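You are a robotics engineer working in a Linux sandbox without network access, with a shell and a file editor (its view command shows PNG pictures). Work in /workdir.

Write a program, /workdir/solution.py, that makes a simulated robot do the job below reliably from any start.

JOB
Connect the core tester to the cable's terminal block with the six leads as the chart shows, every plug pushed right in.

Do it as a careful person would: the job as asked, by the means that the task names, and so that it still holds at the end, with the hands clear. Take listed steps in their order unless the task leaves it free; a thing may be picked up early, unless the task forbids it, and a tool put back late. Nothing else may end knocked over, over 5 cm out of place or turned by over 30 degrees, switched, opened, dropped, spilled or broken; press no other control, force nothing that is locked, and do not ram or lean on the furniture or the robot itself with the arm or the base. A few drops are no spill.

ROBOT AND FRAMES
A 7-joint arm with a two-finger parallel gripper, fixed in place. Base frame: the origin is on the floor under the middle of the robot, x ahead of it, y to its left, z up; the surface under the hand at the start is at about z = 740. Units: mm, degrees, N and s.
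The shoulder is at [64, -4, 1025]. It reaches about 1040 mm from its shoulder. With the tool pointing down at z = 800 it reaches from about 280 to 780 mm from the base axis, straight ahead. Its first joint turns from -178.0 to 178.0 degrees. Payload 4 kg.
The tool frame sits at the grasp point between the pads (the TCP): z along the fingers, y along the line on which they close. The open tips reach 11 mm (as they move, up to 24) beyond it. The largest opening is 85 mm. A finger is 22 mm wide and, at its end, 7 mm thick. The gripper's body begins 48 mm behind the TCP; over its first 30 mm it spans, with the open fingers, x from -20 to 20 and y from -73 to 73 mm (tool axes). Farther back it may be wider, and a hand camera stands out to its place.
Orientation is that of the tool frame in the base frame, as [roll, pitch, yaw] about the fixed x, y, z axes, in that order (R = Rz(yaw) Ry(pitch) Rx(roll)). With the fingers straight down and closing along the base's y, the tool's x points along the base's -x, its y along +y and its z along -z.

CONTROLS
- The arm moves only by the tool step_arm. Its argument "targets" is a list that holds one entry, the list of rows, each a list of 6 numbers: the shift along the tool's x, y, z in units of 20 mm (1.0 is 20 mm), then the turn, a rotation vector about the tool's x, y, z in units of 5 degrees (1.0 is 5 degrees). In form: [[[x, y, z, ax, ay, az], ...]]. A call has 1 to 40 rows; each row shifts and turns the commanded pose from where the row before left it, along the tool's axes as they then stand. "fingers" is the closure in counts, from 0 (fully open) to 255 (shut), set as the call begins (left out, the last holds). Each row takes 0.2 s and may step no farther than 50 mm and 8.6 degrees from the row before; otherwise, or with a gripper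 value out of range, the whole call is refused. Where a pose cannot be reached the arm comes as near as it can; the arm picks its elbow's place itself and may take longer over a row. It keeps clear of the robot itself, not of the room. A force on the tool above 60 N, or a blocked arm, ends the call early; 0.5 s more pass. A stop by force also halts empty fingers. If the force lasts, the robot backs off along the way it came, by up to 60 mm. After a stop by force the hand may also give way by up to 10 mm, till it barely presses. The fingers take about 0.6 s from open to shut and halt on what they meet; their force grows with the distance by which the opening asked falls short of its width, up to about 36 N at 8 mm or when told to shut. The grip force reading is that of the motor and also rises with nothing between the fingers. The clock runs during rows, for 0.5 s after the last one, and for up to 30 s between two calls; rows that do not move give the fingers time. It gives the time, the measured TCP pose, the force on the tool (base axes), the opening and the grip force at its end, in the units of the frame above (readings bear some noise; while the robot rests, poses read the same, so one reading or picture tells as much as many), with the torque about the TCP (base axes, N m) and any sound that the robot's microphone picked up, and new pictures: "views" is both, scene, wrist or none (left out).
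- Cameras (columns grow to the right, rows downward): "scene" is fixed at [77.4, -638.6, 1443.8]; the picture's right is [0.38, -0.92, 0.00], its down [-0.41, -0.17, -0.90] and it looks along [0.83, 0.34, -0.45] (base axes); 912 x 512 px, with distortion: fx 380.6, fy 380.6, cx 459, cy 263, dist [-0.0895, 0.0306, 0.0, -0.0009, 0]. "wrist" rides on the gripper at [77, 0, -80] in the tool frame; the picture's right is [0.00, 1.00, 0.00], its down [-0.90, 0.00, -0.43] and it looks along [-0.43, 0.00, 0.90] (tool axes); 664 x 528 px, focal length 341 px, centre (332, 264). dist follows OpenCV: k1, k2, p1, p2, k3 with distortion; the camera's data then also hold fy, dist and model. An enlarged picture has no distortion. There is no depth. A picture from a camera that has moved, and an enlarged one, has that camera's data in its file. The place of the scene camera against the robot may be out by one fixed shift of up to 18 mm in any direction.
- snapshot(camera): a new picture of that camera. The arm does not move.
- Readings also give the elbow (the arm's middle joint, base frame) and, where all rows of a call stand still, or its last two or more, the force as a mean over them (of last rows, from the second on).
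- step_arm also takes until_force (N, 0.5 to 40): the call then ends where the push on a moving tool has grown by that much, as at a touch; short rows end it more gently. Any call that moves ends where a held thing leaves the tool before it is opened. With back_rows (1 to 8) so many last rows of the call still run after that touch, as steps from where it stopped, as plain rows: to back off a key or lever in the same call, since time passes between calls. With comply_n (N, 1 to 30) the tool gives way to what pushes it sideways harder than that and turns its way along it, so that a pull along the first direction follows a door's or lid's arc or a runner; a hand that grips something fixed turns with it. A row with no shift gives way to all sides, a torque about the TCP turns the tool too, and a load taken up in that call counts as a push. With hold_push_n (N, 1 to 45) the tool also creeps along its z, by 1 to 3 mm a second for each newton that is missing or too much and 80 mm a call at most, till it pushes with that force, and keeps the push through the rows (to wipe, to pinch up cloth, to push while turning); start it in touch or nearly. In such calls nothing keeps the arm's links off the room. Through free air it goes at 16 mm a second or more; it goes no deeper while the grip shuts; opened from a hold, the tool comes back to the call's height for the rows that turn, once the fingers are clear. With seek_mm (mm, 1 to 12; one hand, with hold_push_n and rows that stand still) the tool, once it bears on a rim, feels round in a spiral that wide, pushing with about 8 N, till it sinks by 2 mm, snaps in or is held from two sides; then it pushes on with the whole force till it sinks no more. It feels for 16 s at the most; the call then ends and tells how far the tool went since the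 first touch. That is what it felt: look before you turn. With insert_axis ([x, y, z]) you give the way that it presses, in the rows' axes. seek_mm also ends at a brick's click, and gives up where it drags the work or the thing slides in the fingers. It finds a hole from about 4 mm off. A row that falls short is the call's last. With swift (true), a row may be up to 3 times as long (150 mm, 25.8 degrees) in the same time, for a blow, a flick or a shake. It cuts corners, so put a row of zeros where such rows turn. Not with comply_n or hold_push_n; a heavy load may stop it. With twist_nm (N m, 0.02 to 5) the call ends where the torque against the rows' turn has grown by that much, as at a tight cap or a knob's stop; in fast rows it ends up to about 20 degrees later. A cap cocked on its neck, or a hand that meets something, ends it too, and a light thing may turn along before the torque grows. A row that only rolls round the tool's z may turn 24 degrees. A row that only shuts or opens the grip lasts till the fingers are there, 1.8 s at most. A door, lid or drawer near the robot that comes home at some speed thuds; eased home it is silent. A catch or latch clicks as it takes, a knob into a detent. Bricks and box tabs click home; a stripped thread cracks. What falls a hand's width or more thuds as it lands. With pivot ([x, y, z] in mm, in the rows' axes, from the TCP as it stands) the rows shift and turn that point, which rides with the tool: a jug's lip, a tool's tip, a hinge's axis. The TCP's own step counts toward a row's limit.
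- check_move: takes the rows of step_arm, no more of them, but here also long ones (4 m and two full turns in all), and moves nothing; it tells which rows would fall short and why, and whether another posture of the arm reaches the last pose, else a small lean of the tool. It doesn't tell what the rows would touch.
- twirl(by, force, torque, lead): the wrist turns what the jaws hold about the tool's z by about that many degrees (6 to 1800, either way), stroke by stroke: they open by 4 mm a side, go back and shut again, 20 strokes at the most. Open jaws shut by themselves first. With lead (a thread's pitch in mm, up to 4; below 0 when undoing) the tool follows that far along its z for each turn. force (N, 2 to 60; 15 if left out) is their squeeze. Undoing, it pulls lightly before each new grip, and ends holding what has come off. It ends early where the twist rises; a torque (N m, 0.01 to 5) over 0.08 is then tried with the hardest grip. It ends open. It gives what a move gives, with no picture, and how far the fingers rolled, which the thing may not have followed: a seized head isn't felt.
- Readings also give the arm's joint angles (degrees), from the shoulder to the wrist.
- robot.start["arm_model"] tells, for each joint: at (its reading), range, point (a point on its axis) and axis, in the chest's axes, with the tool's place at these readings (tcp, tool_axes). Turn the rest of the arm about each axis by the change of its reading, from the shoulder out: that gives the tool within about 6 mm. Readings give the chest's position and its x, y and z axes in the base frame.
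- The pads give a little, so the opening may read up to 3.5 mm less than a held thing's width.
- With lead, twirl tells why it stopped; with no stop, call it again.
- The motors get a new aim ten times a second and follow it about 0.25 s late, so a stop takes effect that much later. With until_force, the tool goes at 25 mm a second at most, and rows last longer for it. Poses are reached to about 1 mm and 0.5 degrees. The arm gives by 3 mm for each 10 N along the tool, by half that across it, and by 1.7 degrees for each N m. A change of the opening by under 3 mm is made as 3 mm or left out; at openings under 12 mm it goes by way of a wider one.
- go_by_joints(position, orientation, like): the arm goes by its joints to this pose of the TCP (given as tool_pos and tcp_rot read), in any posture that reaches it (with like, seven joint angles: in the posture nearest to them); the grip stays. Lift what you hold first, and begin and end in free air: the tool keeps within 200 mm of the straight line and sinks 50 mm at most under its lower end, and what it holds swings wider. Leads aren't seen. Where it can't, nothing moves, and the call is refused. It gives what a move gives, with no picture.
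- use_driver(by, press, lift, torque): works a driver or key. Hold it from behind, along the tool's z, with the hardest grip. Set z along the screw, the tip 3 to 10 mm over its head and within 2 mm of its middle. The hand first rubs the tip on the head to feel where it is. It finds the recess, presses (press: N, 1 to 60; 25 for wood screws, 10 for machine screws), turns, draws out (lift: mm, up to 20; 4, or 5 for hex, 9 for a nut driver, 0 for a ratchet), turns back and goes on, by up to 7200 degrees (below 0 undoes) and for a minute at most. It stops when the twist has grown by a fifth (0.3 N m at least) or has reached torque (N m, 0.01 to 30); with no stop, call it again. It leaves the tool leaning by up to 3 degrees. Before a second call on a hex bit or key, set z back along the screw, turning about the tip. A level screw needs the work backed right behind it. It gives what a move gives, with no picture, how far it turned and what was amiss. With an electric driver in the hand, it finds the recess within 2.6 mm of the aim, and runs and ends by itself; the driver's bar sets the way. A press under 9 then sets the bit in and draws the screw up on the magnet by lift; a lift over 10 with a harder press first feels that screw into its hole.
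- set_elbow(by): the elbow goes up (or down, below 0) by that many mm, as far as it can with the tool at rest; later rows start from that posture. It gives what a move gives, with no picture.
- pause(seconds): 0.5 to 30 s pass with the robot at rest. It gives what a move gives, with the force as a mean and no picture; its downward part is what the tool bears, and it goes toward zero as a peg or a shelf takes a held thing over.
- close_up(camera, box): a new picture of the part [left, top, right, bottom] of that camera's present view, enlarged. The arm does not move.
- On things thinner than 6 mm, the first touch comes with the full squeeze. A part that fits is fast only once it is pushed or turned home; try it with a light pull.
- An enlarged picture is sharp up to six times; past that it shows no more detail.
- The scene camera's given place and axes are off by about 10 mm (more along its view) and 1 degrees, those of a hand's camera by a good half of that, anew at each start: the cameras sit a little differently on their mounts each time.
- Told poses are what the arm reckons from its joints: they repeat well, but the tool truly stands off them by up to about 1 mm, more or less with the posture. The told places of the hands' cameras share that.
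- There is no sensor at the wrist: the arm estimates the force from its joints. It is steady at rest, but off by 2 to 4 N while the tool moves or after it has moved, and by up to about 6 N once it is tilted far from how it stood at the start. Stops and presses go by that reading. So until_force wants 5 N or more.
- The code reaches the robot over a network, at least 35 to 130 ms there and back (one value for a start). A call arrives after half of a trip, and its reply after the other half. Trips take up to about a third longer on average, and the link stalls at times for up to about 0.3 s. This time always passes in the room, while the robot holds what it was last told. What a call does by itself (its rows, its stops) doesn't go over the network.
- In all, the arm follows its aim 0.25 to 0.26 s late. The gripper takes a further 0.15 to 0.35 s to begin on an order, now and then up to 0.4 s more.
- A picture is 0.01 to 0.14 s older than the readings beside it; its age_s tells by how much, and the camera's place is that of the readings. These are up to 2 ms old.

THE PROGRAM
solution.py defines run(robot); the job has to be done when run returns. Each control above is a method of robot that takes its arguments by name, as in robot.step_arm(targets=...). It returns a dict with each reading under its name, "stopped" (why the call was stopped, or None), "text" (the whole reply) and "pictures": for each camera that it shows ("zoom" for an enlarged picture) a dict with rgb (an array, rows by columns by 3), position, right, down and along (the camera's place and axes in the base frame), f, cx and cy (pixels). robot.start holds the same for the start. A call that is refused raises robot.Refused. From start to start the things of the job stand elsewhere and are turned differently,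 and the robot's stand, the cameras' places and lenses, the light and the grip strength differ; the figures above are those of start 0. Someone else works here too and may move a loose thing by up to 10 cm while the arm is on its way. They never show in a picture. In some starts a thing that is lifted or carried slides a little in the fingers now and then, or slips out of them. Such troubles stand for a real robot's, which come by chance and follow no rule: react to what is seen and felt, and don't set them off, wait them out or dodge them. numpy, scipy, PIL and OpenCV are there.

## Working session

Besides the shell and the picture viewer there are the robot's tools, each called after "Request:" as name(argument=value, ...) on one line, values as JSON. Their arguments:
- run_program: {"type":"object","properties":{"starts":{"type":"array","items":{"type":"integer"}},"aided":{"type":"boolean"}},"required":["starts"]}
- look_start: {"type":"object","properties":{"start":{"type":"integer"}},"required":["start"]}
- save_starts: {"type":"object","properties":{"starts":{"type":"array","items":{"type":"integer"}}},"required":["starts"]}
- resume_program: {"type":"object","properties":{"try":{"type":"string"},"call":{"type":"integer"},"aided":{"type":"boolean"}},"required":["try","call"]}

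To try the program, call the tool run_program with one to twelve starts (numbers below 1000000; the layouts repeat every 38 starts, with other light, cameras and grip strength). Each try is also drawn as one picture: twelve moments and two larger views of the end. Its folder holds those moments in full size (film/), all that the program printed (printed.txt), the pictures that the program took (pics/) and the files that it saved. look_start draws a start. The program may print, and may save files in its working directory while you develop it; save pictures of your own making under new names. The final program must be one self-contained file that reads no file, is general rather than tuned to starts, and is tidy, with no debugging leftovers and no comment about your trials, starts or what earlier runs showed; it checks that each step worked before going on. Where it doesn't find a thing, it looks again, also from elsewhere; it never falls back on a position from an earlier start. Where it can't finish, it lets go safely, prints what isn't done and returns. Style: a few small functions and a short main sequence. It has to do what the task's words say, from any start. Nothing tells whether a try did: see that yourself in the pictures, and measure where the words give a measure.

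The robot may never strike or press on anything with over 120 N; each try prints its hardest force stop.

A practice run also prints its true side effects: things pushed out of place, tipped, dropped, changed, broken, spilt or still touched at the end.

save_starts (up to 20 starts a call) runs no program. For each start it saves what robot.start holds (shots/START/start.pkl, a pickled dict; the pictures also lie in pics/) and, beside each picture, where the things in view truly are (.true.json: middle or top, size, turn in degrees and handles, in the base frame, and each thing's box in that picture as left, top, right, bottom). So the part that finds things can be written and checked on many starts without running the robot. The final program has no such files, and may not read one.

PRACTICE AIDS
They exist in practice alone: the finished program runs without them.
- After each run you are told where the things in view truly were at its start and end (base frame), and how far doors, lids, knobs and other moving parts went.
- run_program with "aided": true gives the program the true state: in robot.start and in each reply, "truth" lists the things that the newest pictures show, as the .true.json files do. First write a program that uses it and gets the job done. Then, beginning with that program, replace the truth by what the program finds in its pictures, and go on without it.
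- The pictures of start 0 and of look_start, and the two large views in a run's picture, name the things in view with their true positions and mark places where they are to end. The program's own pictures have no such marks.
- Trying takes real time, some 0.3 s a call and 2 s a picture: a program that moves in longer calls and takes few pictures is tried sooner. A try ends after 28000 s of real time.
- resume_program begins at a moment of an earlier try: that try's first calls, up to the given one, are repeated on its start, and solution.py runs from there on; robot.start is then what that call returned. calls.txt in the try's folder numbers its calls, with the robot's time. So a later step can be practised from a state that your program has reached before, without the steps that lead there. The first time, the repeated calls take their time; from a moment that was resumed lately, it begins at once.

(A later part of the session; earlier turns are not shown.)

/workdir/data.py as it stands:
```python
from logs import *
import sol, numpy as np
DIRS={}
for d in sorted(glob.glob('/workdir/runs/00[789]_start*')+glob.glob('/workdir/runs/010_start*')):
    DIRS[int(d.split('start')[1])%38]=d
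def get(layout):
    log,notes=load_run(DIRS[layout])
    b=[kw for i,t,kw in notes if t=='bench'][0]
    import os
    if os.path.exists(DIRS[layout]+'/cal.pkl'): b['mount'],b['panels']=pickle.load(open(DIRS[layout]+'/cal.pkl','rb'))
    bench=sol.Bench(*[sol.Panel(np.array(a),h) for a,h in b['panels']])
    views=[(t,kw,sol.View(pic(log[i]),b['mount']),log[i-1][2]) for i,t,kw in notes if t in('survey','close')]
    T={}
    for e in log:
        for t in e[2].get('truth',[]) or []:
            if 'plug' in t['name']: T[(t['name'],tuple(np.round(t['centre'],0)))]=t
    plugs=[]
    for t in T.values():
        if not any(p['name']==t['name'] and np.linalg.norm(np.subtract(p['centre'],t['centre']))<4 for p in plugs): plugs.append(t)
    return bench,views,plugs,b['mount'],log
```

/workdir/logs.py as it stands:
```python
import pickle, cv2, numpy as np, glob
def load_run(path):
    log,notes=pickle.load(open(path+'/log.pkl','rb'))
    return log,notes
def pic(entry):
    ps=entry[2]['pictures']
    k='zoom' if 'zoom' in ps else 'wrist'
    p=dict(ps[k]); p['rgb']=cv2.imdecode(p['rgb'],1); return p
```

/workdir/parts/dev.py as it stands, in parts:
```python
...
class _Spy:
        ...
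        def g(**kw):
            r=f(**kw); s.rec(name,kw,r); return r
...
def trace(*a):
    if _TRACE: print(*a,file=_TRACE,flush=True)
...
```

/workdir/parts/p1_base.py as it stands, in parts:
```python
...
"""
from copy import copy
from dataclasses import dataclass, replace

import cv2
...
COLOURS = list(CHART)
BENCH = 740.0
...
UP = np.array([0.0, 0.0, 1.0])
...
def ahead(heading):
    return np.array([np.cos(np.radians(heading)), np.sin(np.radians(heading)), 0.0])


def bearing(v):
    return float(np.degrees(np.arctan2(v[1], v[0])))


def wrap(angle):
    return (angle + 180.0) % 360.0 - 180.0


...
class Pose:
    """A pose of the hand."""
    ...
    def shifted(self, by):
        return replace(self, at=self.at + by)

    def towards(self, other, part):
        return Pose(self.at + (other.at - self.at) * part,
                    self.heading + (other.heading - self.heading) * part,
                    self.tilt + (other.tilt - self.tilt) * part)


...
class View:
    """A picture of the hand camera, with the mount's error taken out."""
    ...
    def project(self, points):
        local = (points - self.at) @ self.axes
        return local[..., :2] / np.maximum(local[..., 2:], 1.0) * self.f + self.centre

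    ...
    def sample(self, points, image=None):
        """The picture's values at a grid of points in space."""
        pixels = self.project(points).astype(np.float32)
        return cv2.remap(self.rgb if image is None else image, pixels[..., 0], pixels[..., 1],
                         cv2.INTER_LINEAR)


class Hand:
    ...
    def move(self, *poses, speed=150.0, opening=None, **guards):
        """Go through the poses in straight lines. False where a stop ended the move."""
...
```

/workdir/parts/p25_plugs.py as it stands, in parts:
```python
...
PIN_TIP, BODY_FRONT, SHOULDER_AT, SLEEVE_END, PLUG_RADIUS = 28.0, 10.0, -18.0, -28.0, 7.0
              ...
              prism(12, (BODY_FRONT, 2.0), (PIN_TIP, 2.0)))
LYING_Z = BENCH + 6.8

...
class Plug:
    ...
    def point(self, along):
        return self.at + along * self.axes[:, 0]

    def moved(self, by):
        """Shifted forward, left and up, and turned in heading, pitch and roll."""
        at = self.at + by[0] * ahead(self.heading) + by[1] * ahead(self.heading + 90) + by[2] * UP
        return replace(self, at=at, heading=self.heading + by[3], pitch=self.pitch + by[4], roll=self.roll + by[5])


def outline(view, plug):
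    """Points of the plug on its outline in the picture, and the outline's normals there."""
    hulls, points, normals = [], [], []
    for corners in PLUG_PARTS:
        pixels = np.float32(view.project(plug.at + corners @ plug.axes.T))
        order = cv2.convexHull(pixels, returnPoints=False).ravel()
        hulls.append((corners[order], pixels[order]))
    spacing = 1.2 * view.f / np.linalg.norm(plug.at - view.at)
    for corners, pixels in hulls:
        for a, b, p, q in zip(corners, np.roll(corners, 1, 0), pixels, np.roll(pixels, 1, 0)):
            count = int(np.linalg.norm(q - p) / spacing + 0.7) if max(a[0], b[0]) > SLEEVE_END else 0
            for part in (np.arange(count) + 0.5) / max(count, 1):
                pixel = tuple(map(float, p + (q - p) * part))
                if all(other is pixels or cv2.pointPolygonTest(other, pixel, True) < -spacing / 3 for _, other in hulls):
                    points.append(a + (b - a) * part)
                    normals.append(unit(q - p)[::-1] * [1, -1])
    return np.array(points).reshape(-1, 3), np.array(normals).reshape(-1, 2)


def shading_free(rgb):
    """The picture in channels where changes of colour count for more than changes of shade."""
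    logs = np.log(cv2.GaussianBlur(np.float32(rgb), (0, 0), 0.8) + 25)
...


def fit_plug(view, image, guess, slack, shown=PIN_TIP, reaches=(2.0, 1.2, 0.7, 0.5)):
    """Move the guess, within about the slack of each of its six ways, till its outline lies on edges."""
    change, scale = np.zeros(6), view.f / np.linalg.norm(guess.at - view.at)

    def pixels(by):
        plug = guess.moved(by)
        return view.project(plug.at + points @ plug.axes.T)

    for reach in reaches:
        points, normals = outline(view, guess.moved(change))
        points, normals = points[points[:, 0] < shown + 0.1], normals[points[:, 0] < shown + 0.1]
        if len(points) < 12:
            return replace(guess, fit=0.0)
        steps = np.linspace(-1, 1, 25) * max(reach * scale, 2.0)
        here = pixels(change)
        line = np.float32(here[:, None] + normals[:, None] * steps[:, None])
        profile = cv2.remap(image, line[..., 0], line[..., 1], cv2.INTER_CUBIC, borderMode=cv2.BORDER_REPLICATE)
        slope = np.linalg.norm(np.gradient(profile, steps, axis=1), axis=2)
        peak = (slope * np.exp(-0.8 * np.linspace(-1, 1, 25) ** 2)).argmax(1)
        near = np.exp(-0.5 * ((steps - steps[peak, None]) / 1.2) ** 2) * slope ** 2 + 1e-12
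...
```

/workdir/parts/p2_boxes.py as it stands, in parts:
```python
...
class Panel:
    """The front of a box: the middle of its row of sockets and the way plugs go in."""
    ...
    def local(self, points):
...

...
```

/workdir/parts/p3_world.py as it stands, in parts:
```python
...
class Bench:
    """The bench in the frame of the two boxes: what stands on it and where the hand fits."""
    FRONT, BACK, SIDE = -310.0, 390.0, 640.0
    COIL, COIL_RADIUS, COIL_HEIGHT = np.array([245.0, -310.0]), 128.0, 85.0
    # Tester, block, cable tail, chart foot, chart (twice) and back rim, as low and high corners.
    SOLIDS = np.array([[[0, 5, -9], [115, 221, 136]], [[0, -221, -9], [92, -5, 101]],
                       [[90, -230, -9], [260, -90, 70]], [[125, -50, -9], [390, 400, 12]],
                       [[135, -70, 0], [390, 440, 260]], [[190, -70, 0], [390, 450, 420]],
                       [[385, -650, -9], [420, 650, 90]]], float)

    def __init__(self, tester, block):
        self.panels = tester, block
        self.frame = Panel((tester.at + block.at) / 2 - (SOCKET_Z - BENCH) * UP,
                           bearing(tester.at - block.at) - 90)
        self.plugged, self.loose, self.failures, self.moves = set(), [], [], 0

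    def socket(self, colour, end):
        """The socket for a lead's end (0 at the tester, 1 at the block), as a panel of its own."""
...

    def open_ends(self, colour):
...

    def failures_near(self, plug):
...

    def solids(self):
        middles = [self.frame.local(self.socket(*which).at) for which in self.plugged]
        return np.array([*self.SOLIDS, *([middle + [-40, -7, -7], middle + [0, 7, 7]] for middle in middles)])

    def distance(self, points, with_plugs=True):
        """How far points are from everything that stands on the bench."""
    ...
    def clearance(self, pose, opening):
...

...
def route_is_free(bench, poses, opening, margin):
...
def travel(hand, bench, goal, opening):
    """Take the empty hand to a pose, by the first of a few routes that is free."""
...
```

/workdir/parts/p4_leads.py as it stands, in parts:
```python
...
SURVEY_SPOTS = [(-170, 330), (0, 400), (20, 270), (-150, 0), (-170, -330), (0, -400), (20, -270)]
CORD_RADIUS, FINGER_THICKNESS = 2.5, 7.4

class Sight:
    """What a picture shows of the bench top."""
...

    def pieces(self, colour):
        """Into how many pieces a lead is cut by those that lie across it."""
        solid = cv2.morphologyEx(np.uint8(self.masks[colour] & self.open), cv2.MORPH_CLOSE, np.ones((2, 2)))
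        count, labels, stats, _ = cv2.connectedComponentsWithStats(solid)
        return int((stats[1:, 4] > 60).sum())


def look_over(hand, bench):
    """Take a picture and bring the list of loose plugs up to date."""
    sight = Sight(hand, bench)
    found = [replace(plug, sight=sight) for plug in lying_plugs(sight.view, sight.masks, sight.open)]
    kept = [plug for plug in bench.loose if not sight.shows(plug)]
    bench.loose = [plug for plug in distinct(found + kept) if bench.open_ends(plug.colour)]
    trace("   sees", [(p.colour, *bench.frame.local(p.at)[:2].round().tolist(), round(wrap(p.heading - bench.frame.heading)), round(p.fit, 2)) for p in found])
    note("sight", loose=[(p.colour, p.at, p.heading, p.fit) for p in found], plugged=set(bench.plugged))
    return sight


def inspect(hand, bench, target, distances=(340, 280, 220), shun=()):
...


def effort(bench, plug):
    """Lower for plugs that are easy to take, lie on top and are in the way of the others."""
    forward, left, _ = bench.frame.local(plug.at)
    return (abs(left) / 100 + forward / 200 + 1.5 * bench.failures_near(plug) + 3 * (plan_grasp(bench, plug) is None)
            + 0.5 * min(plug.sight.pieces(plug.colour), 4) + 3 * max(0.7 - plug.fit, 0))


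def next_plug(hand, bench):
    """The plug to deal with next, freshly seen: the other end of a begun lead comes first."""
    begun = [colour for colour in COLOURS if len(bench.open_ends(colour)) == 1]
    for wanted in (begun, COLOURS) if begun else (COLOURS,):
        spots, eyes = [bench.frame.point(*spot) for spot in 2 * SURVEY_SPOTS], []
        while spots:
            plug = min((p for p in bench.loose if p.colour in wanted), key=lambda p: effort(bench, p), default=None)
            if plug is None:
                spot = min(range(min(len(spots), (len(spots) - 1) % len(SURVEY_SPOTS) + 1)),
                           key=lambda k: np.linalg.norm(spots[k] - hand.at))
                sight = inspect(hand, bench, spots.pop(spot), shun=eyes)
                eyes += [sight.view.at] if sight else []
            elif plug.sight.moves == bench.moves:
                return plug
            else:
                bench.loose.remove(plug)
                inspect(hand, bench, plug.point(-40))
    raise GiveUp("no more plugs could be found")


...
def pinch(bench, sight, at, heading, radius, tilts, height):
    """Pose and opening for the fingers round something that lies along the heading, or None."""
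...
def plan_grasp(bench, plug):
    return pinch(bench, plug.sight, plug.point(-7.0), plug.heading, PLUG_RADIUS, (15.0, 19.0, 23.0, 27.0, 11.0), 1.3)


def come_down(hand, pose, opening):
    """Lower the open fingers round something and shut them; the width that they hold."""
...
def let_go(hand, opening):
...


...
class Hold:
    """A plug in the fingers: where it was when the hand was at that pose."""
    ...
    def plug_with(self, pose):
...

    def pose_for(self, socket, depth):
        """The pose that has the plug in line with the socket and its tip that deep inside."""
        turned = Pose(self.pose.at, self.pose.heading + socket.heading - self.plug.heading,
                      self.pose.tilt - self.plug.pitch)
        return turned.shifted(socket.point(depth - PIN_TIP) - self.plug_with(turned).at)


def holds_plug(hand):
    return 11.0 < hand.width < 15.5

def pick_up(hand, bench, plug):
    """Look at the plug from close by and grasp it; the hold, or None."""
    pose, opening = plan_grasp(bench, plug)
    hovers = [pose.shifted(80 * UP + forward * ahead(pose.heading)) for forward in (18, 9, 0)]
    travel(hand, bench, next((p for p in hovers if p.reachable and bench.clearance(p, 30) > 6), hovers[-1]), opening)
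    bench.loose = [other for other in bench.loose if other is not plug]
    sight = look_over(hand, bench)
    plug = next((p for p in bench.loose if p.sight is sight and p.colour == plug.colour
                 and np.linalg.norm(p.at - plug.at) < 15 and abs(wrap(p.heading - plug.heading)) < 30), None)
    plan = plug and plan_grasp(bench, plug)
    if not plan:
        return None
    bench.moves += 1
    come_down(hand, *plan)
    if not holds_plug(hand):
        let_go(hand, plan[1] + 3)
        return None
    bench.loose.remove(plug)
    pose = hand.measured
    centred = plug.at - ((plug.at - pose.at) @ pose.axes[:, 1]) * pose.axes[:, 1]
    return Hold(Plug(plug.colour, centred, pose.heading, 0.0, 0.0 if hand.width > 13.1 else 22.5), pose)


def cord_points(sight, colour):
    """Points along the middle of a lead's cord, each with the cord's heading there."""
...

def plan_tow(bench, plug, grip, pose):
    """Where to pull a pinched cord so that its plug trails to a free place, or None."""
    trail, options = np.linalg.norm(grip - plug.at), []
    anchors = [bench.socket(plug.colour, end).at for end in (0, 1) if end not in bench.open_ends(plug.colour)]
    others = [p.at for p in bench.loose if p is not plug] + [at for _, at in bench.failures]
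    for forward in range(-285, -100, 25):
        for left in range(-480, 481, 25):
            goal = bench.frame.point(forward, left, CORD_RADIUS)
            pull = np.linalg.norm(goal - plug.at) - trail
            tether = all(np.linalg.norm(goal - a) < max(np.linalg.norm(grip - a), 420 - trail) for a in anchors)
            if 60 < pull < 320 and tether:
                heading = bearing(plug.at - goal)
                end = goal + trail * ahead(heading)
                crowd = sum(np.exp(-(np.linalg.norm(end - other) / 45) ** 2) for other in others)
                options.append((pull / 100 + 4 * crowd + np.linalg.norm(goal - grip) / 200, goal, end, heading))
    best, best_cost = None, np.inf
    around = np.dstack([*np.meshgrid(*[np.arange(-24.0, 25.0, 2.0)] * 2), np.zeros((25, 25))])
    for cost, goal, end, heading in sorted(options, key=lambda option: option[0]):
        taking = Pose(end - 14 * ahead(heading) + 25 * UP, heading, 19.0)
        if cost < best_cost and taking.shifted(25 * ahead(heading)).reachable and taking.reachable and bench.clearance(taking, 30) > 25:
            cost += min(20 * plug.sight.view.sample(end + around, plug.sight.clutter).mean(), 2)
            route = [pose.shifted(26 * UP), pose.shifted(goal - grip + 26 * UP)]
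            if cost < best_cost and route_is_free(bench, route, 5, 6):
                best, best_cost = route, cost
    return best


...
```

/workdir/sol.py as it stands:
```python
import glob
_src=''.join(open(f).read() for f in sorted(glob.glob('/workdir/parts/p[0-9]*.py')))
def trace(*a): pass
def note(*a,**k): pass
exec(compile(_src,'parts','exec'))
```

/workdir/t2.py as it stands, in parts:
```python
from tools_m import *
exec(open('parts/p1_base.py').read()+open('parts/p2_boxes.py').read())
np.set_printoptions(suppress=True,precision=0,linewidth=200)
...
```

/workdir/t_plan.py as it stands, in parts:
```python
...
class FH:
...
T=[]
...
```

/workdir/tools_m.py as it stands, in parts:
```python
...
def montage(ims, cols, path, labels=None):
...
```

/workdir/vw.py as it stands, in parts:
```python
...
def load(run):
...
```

```bash
cd /workdir; cat > t_hole.py <<'E'
from vw import *
def hole(view,socket,r_dark,r_rim):
    grid = np.arange(-80, 81) / 10
    face = view.sample(socket.point(left=-grid[None], up=-grid[:, None])).min(2)
    radius = np.hypot(*np.meshgrid(grid[40:-40], grid[40:-40]))
    rim, hole = np.exp(-((radius - r_rim) / 0.25) ** 2), np.exp(-((radius - r_dark) / 0.4) ** 2)
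    scores = cv2.matchTemplate(np.log(np.float32(face) + 25), np.float32(rim / rim.sum() - hole / hole.sum()), cv2.TM_CCORR)
    d,r=np.unravel_index(scores.argmax(), scores.shape)
    return scores.max(),r/10-4,d/10-4,face[d:d+81,r:r+81],radius
R=[];ims=[]
for run in ('012_start2','012_start4','012_start9'):
    log,notes,bench,mount=load(run)
    for i,t,kw in notes:
        if t=='held' and kw['shown']>20:
            v=View(pic(log[i]),mount); s=Panel(**kw['socket'])
            sc,r,d,f,rad=hole(v,s,2.0,2.9); ims.append(f)
            R.append([sc,r,d]+[np.median(f[np.abs(rad-x)<0.06]) for x in np.arange(1.8,3.9,0.2)])
R=np.array(R); np.set_printoptions(linewidth=200,suppress=True)
print(R[:,:3].T.round(1)); print(np.median(R[:,3:],0))
E
python3 t_hole.py
cat > t_cross.py <<'E'
from data import *
import sol, time
from sol import *
from collections import Counter
from t_plan0 import FH
def crossings(sight):
    masks={c:np.uint8(sight.masks[c]&sight.open) for c in COLOURS}
    grown={c:cv2.dilate(m,np.ones((5,5))) for c,m in masks.items()}
    out=[]
    for a,b in combinations(COLOURS,2):
        count,labels=cv2.connectedComponents(cv2.dilate(grown[a]&grown[b],np.ones((7,7))))
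        for k in range(1,count):
            spot=np.uint8(labels==k); window=cv2.dilate(spot,np.ones((17,17)))
            pieces=[]
            for c in (a,b):
                n,lab,stats,_=cv2.connectedComponentsWithStats(masks[c]&window)
                pieces.append(sum(stats[j,4]>25 for j in np.unique(lab[spot>0]) if j))
            if min(pieces)>0 and pieces[0]!=pieces[1]: out.append((a,b) if pieces[0]>pieces[1] else (b,a))
    return out
from itertools import combinations
for L in range(38):
    bench,views,plugs,mount,log=get(L)
    C=Counter(); t0=time.time()
    for tag,kw,v,r in views:
        if tag=='survey': C.update(crossings(Sight(FH(v,r),bench)))
    print(L,' '.join(f'{a[0]}<{b[0]}:{n}' for (a,b),n in sorted(C.items())),end=' | ')
print(time.time()-t0)
E
sed -n '/^class FH/,/__getattr__/p' t_plan.py | sed '1i from sol import *' > t_plan0.py; python3 t_cross.py
```

```text
[[ 0.7  0.9  0.9  0.8  0.9  0.9  0.8  0.7  0.8  0.9  0.9  1.1  1.1  1.2  1.1  1.2  0.9  1.1  1.2  1.   1.   1.1  1.1  1.   1.1  1.1  1.1  1.   0.9  1.   0.9  1.   1.1  0.8  1. ]
 [-0.2 -0.2 -0.2  0.  -0.1 -0.2  0.  -0.2 -0.2 -0.2 -0.1  0.3  0.   0.  -0.1  0.2  0.   0.1  0.1  0.1  0.   0.   0.1  0.  -0.1  0.   0.   0.   0.2 -0.1 -0.4  0.1 -0.4  0.1 -0.1]
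 [ 0.   0.  -0.2 -0.3 -0.3 -0.4  0.1 -0.1 -0.1 -0.2 -0.1 -0.3  0.   0.  -0.2 -0.1  0.  -0.1 -0.4 -0.2 -0.1 -0.2  0.1  0.3  0.1 -0.2 -0.2 -0.2  0.2 -0.1 -0.3 -0.2  0.1  0.3 -0.4]]
[ 26.   26.   24.   52.  137.  145.  141.5  80.   66.   66.   67. ]
0 r<o:2 y<o:1 | 1 g<w:1 w<g:6 | 2  | 3 g<w:3 w<y:1 y<g:2 y<w:4 | 4 r<o:2 r<y:2 y<w:3 | 5 o<y:1 r<o:2 r<y:3 w<o:1 w<y:2 | 6  | 7  | 8 w<y:2 y<w:2 | 9 b<o:2 b<r:3 r<b:5 | 10  | 11 w<y:2 | 12 r<o:3 w<y:1 y<w:1 | 13 b<r:7 w<y:2 y<w:6 | 14  | 15 b<o:1 b<r:4 o<b:1 o<r:2 r<b:2 | 16 w<y:3 y<w:3 | 17 o<r:2 w<g:4 | 18  | 19 o<r:8 | 20 r<b:1 r<o:1 r<y:1 | 21 g<w:1 o<r:1 o<y:1 | 22  | 23 g<w:5 | 24 o<r:6 r<o:1 r<y:1 y<w:3 | 25 g<w:3 g<y:2 w<y:1 y<w:3 | 26 b<r:3 | 27 g<w:2 o<y:1 w<g:1 y<w:2 | 28  | 29  | 30  | 31 b<r:1 r<b:5 w<g:1 | 32 r<o:3 w<g:3 y<w:3 | 33 o<y:1 w<y:1 y<w:1 | 34 r<b:2 | 35  | 36  | 37 o<r:3 o<y:1 r<o:2 r<y:2 w<y:3 y<w:6 | 0.6257531642913818
```

```bash
cd /workdir; cat > t_cross2.py <<'E'
from data import *
from sol import *
from t_plan0 import FH
from tools_m import montage
ims=[];lab=[]
PAL={'red':(255,0,0),'yellow':(255,255,0),'green':(0,200,0),'blue':(0,80,255),'white':(255,255,255),'orange':(255,130,0)}
for L,u,v in ((9,-130,390),(8,-20,-350),(16,-20,-350),(15,-100,330),(37,-20,-350),(5,-60,260)):
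    bench,views,plugs,mount,log=get(L)
    P=bench.frame.point(u,v)
    best=None
    for tag,kw,vw,r in views:
        if tag!='survey': continue
        q=vw.project(P)
        if 70<q[0]<594 and 60<q[1]<260 and (best is None or np.linalg.norm(vw.at-P)<best[0]): best=(np.linalg.norm(vw.at-P),vw,r,q)
    if best is None: continue
    _,vw,r,q=best; s=Sight(FH(vw,r),bench)
    m=np.zeros_like(vw.rgb)
    for c in COLOURS: m[s.masks[c]&s.open]=PAL[c]
    x,y=int(q[0]),int(q[1])
    for im in (vw.rgb,m):
        im=np.pad(im,((100,100),(100,100),(0,0)))
        ims.append(cv2.resize(im[y:y+200,x+20:x+180],None,fx=2,fy=2,interpolation=cv2.INTER_NEAREST)); lab.append(L)
montage(ims,6,'tmp/m.png',lab)
E
python3 t_cross2.py
```

```text
(no output)
```

View /workdir/tmp/m.png

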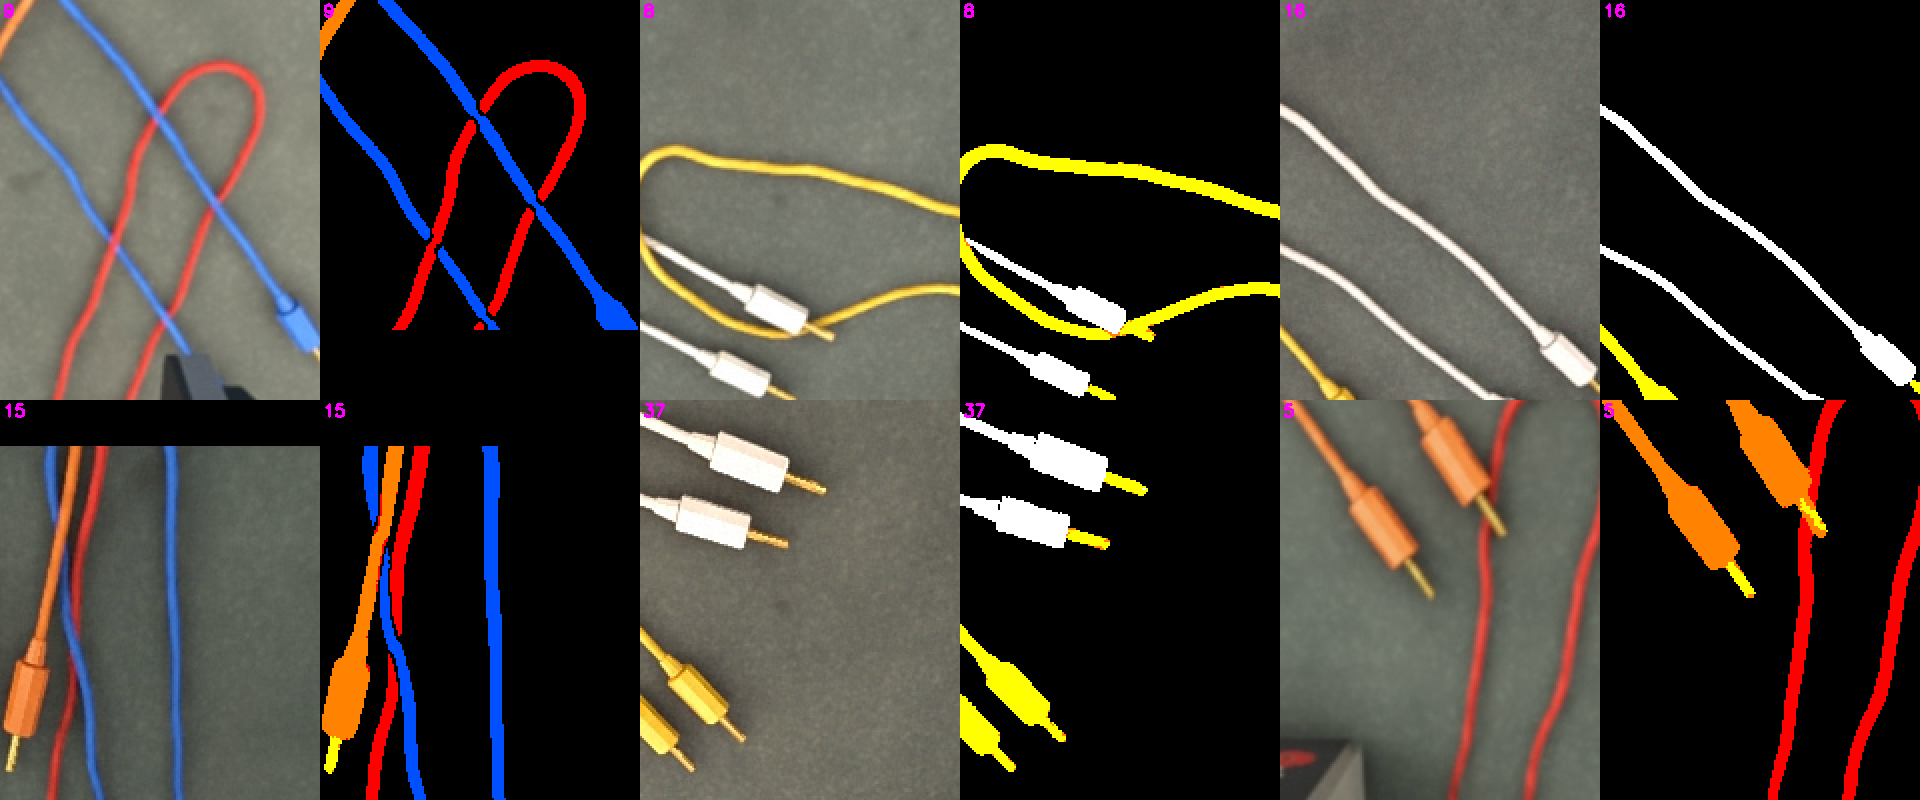

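```bash
cd /workdir; python3 - <<'E'
s=open('parts/p1_base.py').read()
s=s.replace("from copy import copy\nfrom dataclasses import dataclass, replace\n","from collections import Counter\nfrom copy import copy\nfrom dataclasses import dataclass, replace\nfrom itertools import combinations, product\n")
open('parts/p1_base.py','w').write(s)

s=open('parts/p3_world.py').read()
s=s.replace('''        self.plugged, self.loose, self.failures, self.moves = set(), [], [], 0
''','''        self.plugged, self.loose, self.failures, self.under, self.moves = set(), [], [], Counter(), 0
        self.cells = self.frame.point(np.arange(self.FRONT, 150, self.CELL)[:, None],
                                      np.arange(-self.SIDE, self.SIDE, self.CELL)[None], CORD_RADIUS)
        self.taken = np.zeros(self.cells.shape[:2], bool)
''')
s=s.replace("FRONT, BACK, SIDE = -310.0, 390.0, 640.0","FRONT, BACK, SIDE, CELL = -310.0, 390.0, 640.0, 2.5")
s=s.replace('''    def solids(self):''','''    def free_around(self, points):
        """How far points are from the nearest lead, as last seen."""
        free = cv2.distanceTransform(np.uint8(~self.taken), cv2.DIST_L2, 5) * self.CELL
        cell = (self.frame.local(points)[..., :2] - [self.FRONT, -self.SIDE]) / self.CELL
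        cell = np.clip(cell.round().astype(int), 0, np.array(free.shape) - 1)
        return free[cell[..., 0], cell[..., 1]]

    def solids(self):''')
open('parts/p3_world.py','w').write(s)
s=open('parts/p25_plugs.py').read()
s=s.replace("LYING_Z = BENCH + 6.8","LYING_Z, CORD_RADIUS = BENCH + 6.8, 2.5")
open('parts/p25_plugs.py','w').write(s)

s=open('parts/p4_leads.py').read()
s=s.replace("CORD_RADIUS, FINGER_THICKNESS = 2.5, 7.4","FINGER_THICKNESS, TETHER = 7.4, 440.0")
a=s.index('    def pieces('); b=s.index('def look_over')
s=s[:a]+'''    def crossings(self):
        """For each place where two leads cross, the colours of the lower and the upper one."""
        masks = {colour: without_specks(self.masks[colour] & self.open, 120) for colour in COLOURS}
        for pair in combinations(COLOURS, 2):
            count, contacts = cv2.connectedComponents(grown(grown(masks[pair[0]], 2) & grown(masks[pair[1]], 2), 3))
            for contact in (contacts == k for k in range(1, count)):
                parts = [cv2.connectedComponents(without_specks(masks[colour] & grown(contact, 8), 25))[1] for colour in pair]
                first, second = (len(set(labels[contact]) - {0}) for labels in parts)
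                if min(first, second) > 0 and first != second:
                    yield pair if first > second else pair[::-1]


def grown(mask, by):
    return cv2.dilate(np.uint8(mask), np.ones((2 * by + 1, 2 * by + 1)))


def without_specks(mask, size):
    _, labels, stats, _ = cv2.connectedComponentsWithStats(np.uint8(mask))
    return np.uint8((labels > 0) & (stats[labels, 4] > size))


'''+s[b:]
s=s.replace('''    trace("   sees"''','''    bench.under.update(sight.crossings())
    shown = sight.view.sample(bench.cells, np.float32(sight.open)) > 0.5
    bench.taken[shown] = sight.view.sample(bench.cells, sight.clutter)[shown] > 0.5
    trace("   sees"''')
s=s.replace("round(p.fit, 2)) for p in found","round(float(p.fit), 2)) for p in found")
a=s.index('def effort'); b=s.index('def next_plug')
s=s[:a]+'''def twin_of(bench, plug):
    return next((p for p in bench.loose if p.colour == plug.colour and np.linalg.norm(p.at - plug.at) > 11), None)


def effort(bench, plug):
    """Lower for plugs that are easy to take, lie on top and are in the way of the others."""
    (forward, left, _), twin = bench.frame.local(plug.at), twin_of(bench, plug)
    outer = twin is not None and abs(bench.frame.local(twin.at)[1]) < abs(left)
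    above = sum(bench.under[plug.colour, other] > bench.under[other, plug.colour]
                for other in COLOURS if bench.open_ends(other))
    return (abs(left) / 100 + forward / 200 + outer + 2.5 * above + 1.5 * bench.failures_near(plug)
            + (plan_grasp(bench, plug) is None) + 5 * max(0.7 - plug.fit, 0))


'''+s[b:]
s=s.replace("plug.point(-7.0), plug.heading","plug.point(-8.5), plug.heading")
a=s.index('def plan_tow')
s=s[:a]+'''def plan_laying(hand_pose, bench, plug, trail, facing):
    """The hand's pose for laying down, at a free place, a plug that it holds that far behind its middle.

    facing is the way from the fingers to the plug.
    """
    anchors = [bench.socket(plug.colour, end).at for end in (0, 1) if end not in bench.open_ends(plug.colour)]
    places = bench.cells[10:100:6, ::6].reshape(-1, 3)
    turns = np.array([0.0, -25, 25, -50, 50])
    ways = np.array([ahead(facing + turn) for turn in turns])
    ends = places[:, None] + trail * ways
    free = np.min([bench.free_around(ends + along * ways) for along in (-25, -10, 10, 25)], 0)
    cost = (np.linalg.norm(places - hand_pose.at, axis=1)[:, None] / 120 + np.abs(turns) / 80
            + np.maximum(42 - free, 0) / 8 + np.maximum(18 - bench.free_around(places), 0)[:, None] / 10
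            + np.abs(wrap(facing + turns - bench.frame.heading)) / 90)
    for _, at in bench.failures + [(None, plug.at)]:
        cost += 3 * np.exp(-(np.linalg.norm(ends - at, axis=-1) / 35) ** 2)
    for anchor in anchors:
        cost[np.linalg.norm(places - anchor, axis=1) > max(TETHER - trail - 30, np.linalg.norm(hand_pose.at - anchor))] += 99
    cost[(bench.frame.local(ends)[..., 0] < bench.FRONT + 45) | (bench.distance(ends) < 55)] += 99
    for place, turn in zip(*np.unravel_index(cost.argsort(None)[:min((cost < 99).sum(), 1500)], cost.shape)):
        pose = Pose(places[place] * [1, 1, 0] + hand_pose.at * UP, hand_pose.heading + turns[turn], hand_pose.tilt)
        takings = [Pose(ends[place, turn] + along * ways[turn] + 25 * UP, facing + turns[turn], 19.0) for along in (-14, 12)]
        if pose.reachable and all(p.reachable and bench.clearance(p, 30) > 18 for p in (pose, *takings)):
            return pose
    return None


def expect(bench, plug, at):
    """Note where a plug that was moved should be looked for."""
    bench.loose = [p for p in bench.loose if np.linalg.norm(p.at - plug.at) > 11]
    bench.loose.append(replace(plug, at=at * [1, 1, 0] + LYING_Z * UP))


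def plan_tow(bench, sight, plug):
    """The pinch on the plug's cord, and the hand's route for lifting the plug and laying it down."""
    points = [(np.linalg.norm(at - plug.at), at, way) for at, way in cord_points(sight, plug.colour)]
    points = sorted((p for p in points if 45 < p[0] < 260), key=lambda p: p[0] + 60 * (abs(wrap(2 * (p[2] - bearing(plug.at - p[1])))) > 70))
    tries = 0
    for trail, at, way in points:
        heading = bearing(at) + wrap(2 * (way - bearing(at))) / 2
        facing = heading if (plug.at - at) @ ahead(heading) > 0 else heading + 180
        plan = pinch(bench, sight, at, heading, CORD_RADIUS + 1, (4.0, 12.0, 20.0), 0.5)
        laying = plan and plan_laying(plan[0], bench, plug, trail, facing)
        if laying:
            back = -ahead(facing + laying.heading - heading)
            for height in (min(0.75 * trail, 110) + 25, 30):
                route = [plan[0].shifted(30 * UP), plan[0].towards(laying, 0.3).shifted(height * UP),
                         laying.shifted(height * UP - 0.5 * min(trail, 120) * back), laying.shifted(8 * UP)]
                if route_is_free(bench, route, 5, 5):
                    return plan, route, laying.at - trail * back
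        tries += bool(plan)
        if tries > 8:
            break
    return None


def tow(hand, bench, plug):
    """Pinch the cord and bring its plug to where the hand can take it."""
    eyes = []
    for behind in (90, 170, 40, 240):
        sight = inspect(hand, bench, plug.point(-behind), (300, 240, 360), eyes)
        eyes += [sight.view.at] if sight else []
        plan = sight and plan_tow(bench, sight, plug)
        if plan:
            (pose, opening), route, landing = plan
            trace("tow", plug.colour, bench.frame.local(plug.at).round(), "by", bench.frame.local(pose.at).round(), "to", bench.frame.local(route[-1].at).round(), "lands", bench.frame.local(landing).round())
            travel(hand, bench, pose.shifted(50 * UP), opening)
            bench.moves += 1
            if 1.5 < come_down(hand, pose, opening) < 8:
                hand.move(*route, speed=90)
                expect(bench, plug, landing)
            let_go(hand, opening + 3)
            return
    trace("no tow for", plug.colour)


'''
s=s.replace('''        turned = Pose(self.pose.at, self.pose.heading + socket.heading - self.plug.heading,
                      self.pose.tilt - self.plug.pitch)
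        return turned.shifted(socket.point(depth - PIN_TIP) - self.plug_with(turned).at)''','''        turned = Pose(self.pose.at, self.pose.heading + socket.heading - self.plug.heading,
                      np.clip(self.pose.tilt - self.plug.pitch, 11, 33))
        return turned.shifted(socket.point(depth) - self.plug_with(turned).point(PIN_TIP))

    def tip(self, hand, socket):
        """The pin's tip: how deep in the socket, and how far left of its axis and above it."""
        return socket.local(self.plug_with(hand.measured).point(PIN_TIP))''')
s=s.replace("Hold(Plug(plug.colour, centred, pose.heading, 0.0, 0.0 if hand.width > 13.1 else 22.5), pose)","Hold(replace(plug, at=centred, heading=pose.heading, pitch=0.0), pose)")
open('parts/p4_leads.py','w').write(s)
E
cat > t_held.py <<'E'
from vw import *
import time
def fit_held(view,guess,shown):
    image=shading_free(view.rgb); best,bs=None,-9
    first=max((fit_plug(view,image,replace(guess,roll=r),[1.5,0.5,0.7,2,4,8],shown) for r in (0,15,30)),key=lambda p:p.fit)
    return first
R=[]
for run in ('012_start2','012_start4','012_start9'):
    log,notes,bench,mount=load(run)
    for i,t,kw in notes:
        if t=='held' and kw['shown']>20:
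            v=View(pic(log[i]),mount); g=Plug(**kw['guess']); t0=time.time()
            b=fit_held(v,g,kw['shown']); dt=time.time()-t0
            image=shading_free(v.rgb)
            wrong=[fit_plug(v,image,b.moved(d),[1.5,0.5,0.7,2,4,8],kw['shown']) for d in ([5,0,0,0,0,0],[-5,0,0,0,0,0],[0,0,0,0,14,0],[0,0,0,0,-14,0],[2,0,0,0,0,0],[-2,0,0,0,0,0],[0,0,0,0,7,0],[0,0,0,0,-7,0])]
            R.append([b.fit,*((b.point(28)-g.point(28))@g.axes),b.pitch-g.pitch,b.roll,dt]+[w.fit-b.fit for w in wrong]+[np.linalg.norm(v.project(w.point(28))-v.project(b.point(28)))/v.f*140 for w in wrong])
R=np.array(R); np.set_printoptions(linewidth=200,suppress=True)
print(np.percentile(R,[0,10,50,90,100],axis=0).round(2))
E
python3 t_held.py
```

```text
[[ 0.56 -0.82 -0.86 -1.11 -1.64 -3.56  0.03 -0.21 -0.14 -0.26 -0.23 -0.1  -0.12 -0.26 -0.11  0.06  0.02  3.3   0.41  0.02  0.    0.03  0.01]
 [ 0.59 -0.24 -0.58 -0.8  -0.49  3.32  0.03 -0.2  -0.09 -0.21 -0.2  -0.05 -0.05 -0.18 -0.07  0.15  0.04  3.87  2.    0.03  0.01  0.11  0.03]
 [ 0.64  0.62 -0.11 -0.35  0.16 20.87  0.03 -0.11 -0.01 -0.1  -0.12  0.    0.   -0.06 -0.    3.39  0.08  4.9   3.26  0.1   0.04  3.44  0.08]
 [ 0.74  1.77  0.44  0.2   1.02 31.04  0.04  0.01  0.05 -0.02 -0.04  0.06  0.05  0.03  0.05  4.55  0.19  6.    5.07  0.16  0.11  4.75  0.44]
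 [ 0.75  2.2   1.19  1.08  3.22 33.81  0.04  0.11  0.07  0.03  0.01  0.1   0.09  0.08  0.11  4.87  0.97  6.51  5.19  0.23  0.15  5.08  1.22]]
```

```bash
cd /workdir; python3 - <<'E'
s=open('parts/p25_plugs.py').read()
s=s.replace('''def outline(view, plug):
    """Points of the plug on its outline in the picture, and the outline's normals there."""''','''def outline(view, plug, pin=True, flanks=True):
    """Points of the plug on its outline in the picture, and the outline's normals there."""''')
s=s.replace('''    return np.array(points).reshape(-1, 3), np.array(normals).reshape(-1, 2)
''','''    points, normals = np.array(points).reshape(-1, 3), np.array(normals).reshape(-1, 2)
    on_flank = np.abs(points[:, 0] - (SHOULDER_AT + BODY_FRONT) / 2) < (BODY_FRONT - SHOULDER_AT) / 2 - 0.8
    shown = (pin | (points[:, 0] < BODY_FRONT + 0.1)) & (flanks | ~on_flank)
    return points[shown], normals[shown]
''')
s=s.replace("shown=PIN_TIP, reaches=(2.0, 1.2, 0.7, 0.5)):","**shown):")
s=s.replace("    for reach in reaches:\n        points, normals = outline(view, guess.moved(change))\n        points, normals = points[points[:, 0] < shown + 0.1], normals[points[:, 0] < shown + 0.1]\n","    for reach in (2.0, 1.2, 0.7, 0.5):\n        points, normals = outline(view, guess.moved(change), **shown)\n")
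open('parts/p25_plugs.py','w').write(s)
E
cat > t_held.py <<'E'
from vw import *
import time
SL=[1.5,0.5,0.7,2,4,8]
def fit_held(view,image,guess,pin):
    return max((fit_plug(view,image,replace(guess,roll=r),SL,pin=pin,flanks=False) for r in (0,15,30)),key=lambda p:p.fit)
np.set_printoptions(linewidth=200,suppress=True)
for pin in (True,False):
  R=[]
  for run in ('012_start2','012_start4','012_start9'):
    log,notes,bench,mount=load(run)
    for i,t,kw in notes:
        if t=='held' and (kw['shown']>20)==pin:
            v=View(pic(log[i]),mount); g=Plug(**kw['guess']); t0=time.time()
            image=shading_free(v.rgb)
            b=fit_held(v,image,g,pin); dt=time.time()-t0
            wrong=[fit_held(v,image,b.moved(d),pin) for d in ([5,0,0,0,0,0],[-5,0,0,0,0,0],[0,0,0,0,14,0],[0,0,0,0,-14,0],[0,0,0,0,7,0],[0,0,0,0,-7,0])]
            off=[np.linalg.norm(v.project(w.point(28))-v.project(b.point(28)))/v.f*140 for w in wrong]
            R.append([b.fit,*((b.point(28)-g.point(28))@g.axes),b.pitch-g.pitch,dt,max([w.fit-b.fit for w,o in zip(wrong,off) if o>1.2]+[-1]),max([w.fit for w,o in zip(wrong,off) if o>1.2]+[-1])]+off)
  R=np.array(R)
  print(np.percentile(R,[0,10,50,90,100],axis=0).round(2))
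E
python3 t_held.py
```

```text
[[ 0.63 -0.28 -0.89 -1.36 -1.25  0.03 -0.21  0.54  0.04  0.02  3.2   0.51  0.02  0.  ]
 [ 0.69  0.09 -0.66 -0.95 -0.76  0.03 -0.18  0.55  0.14  0.07  3.49  1.2   0.05  0.01]
 [ 0.72  0.77 -0.15 -0.54 -0.34  0.03 -0.13  0.6   0.76  0.15  4.94  3.    0.15  0.04]
 [ 0.78  1.51  0.44 -0.06  0.43  0.03 -0.04  0.66  4.51  0.71  5.91  3.89  4.52  0.51]
 [ 0.81  2.01  1.13  1.16  3.    0.04 -0.01  0.7   4.93  1.4   6.83  5.12  5.06  1.05]]
[[ 0.63 -0.65 -1.27 -1.16 -1.96  0.03 -1.   -1.    0.17  0.18  0.28  0.88  0.12  0.09]
 [ 0.66 -0.28 -0.46 -0.99 -1.79  0.03 -0.2   0.56  0.55  0.42  0.37  1.9   0.18  0.13]
 [ 0.73  0.03 -0.11 -0.68 -1.23  0.03 -0.11  0.63  1.09  0.53  0.47  2.46  0.23  0.21]
 [ 0.82  0.5   0.16 -0.24 -0.17  0.03 -0.05  0.68  2.61  1.17  0.74  2.99  0.38  0.38]
 [ 0.91  0.72  0.82  0.6   2.16  0.03  0.    0.71  5.28  9.52  1.79  3.19  0.41  0.75]]
```

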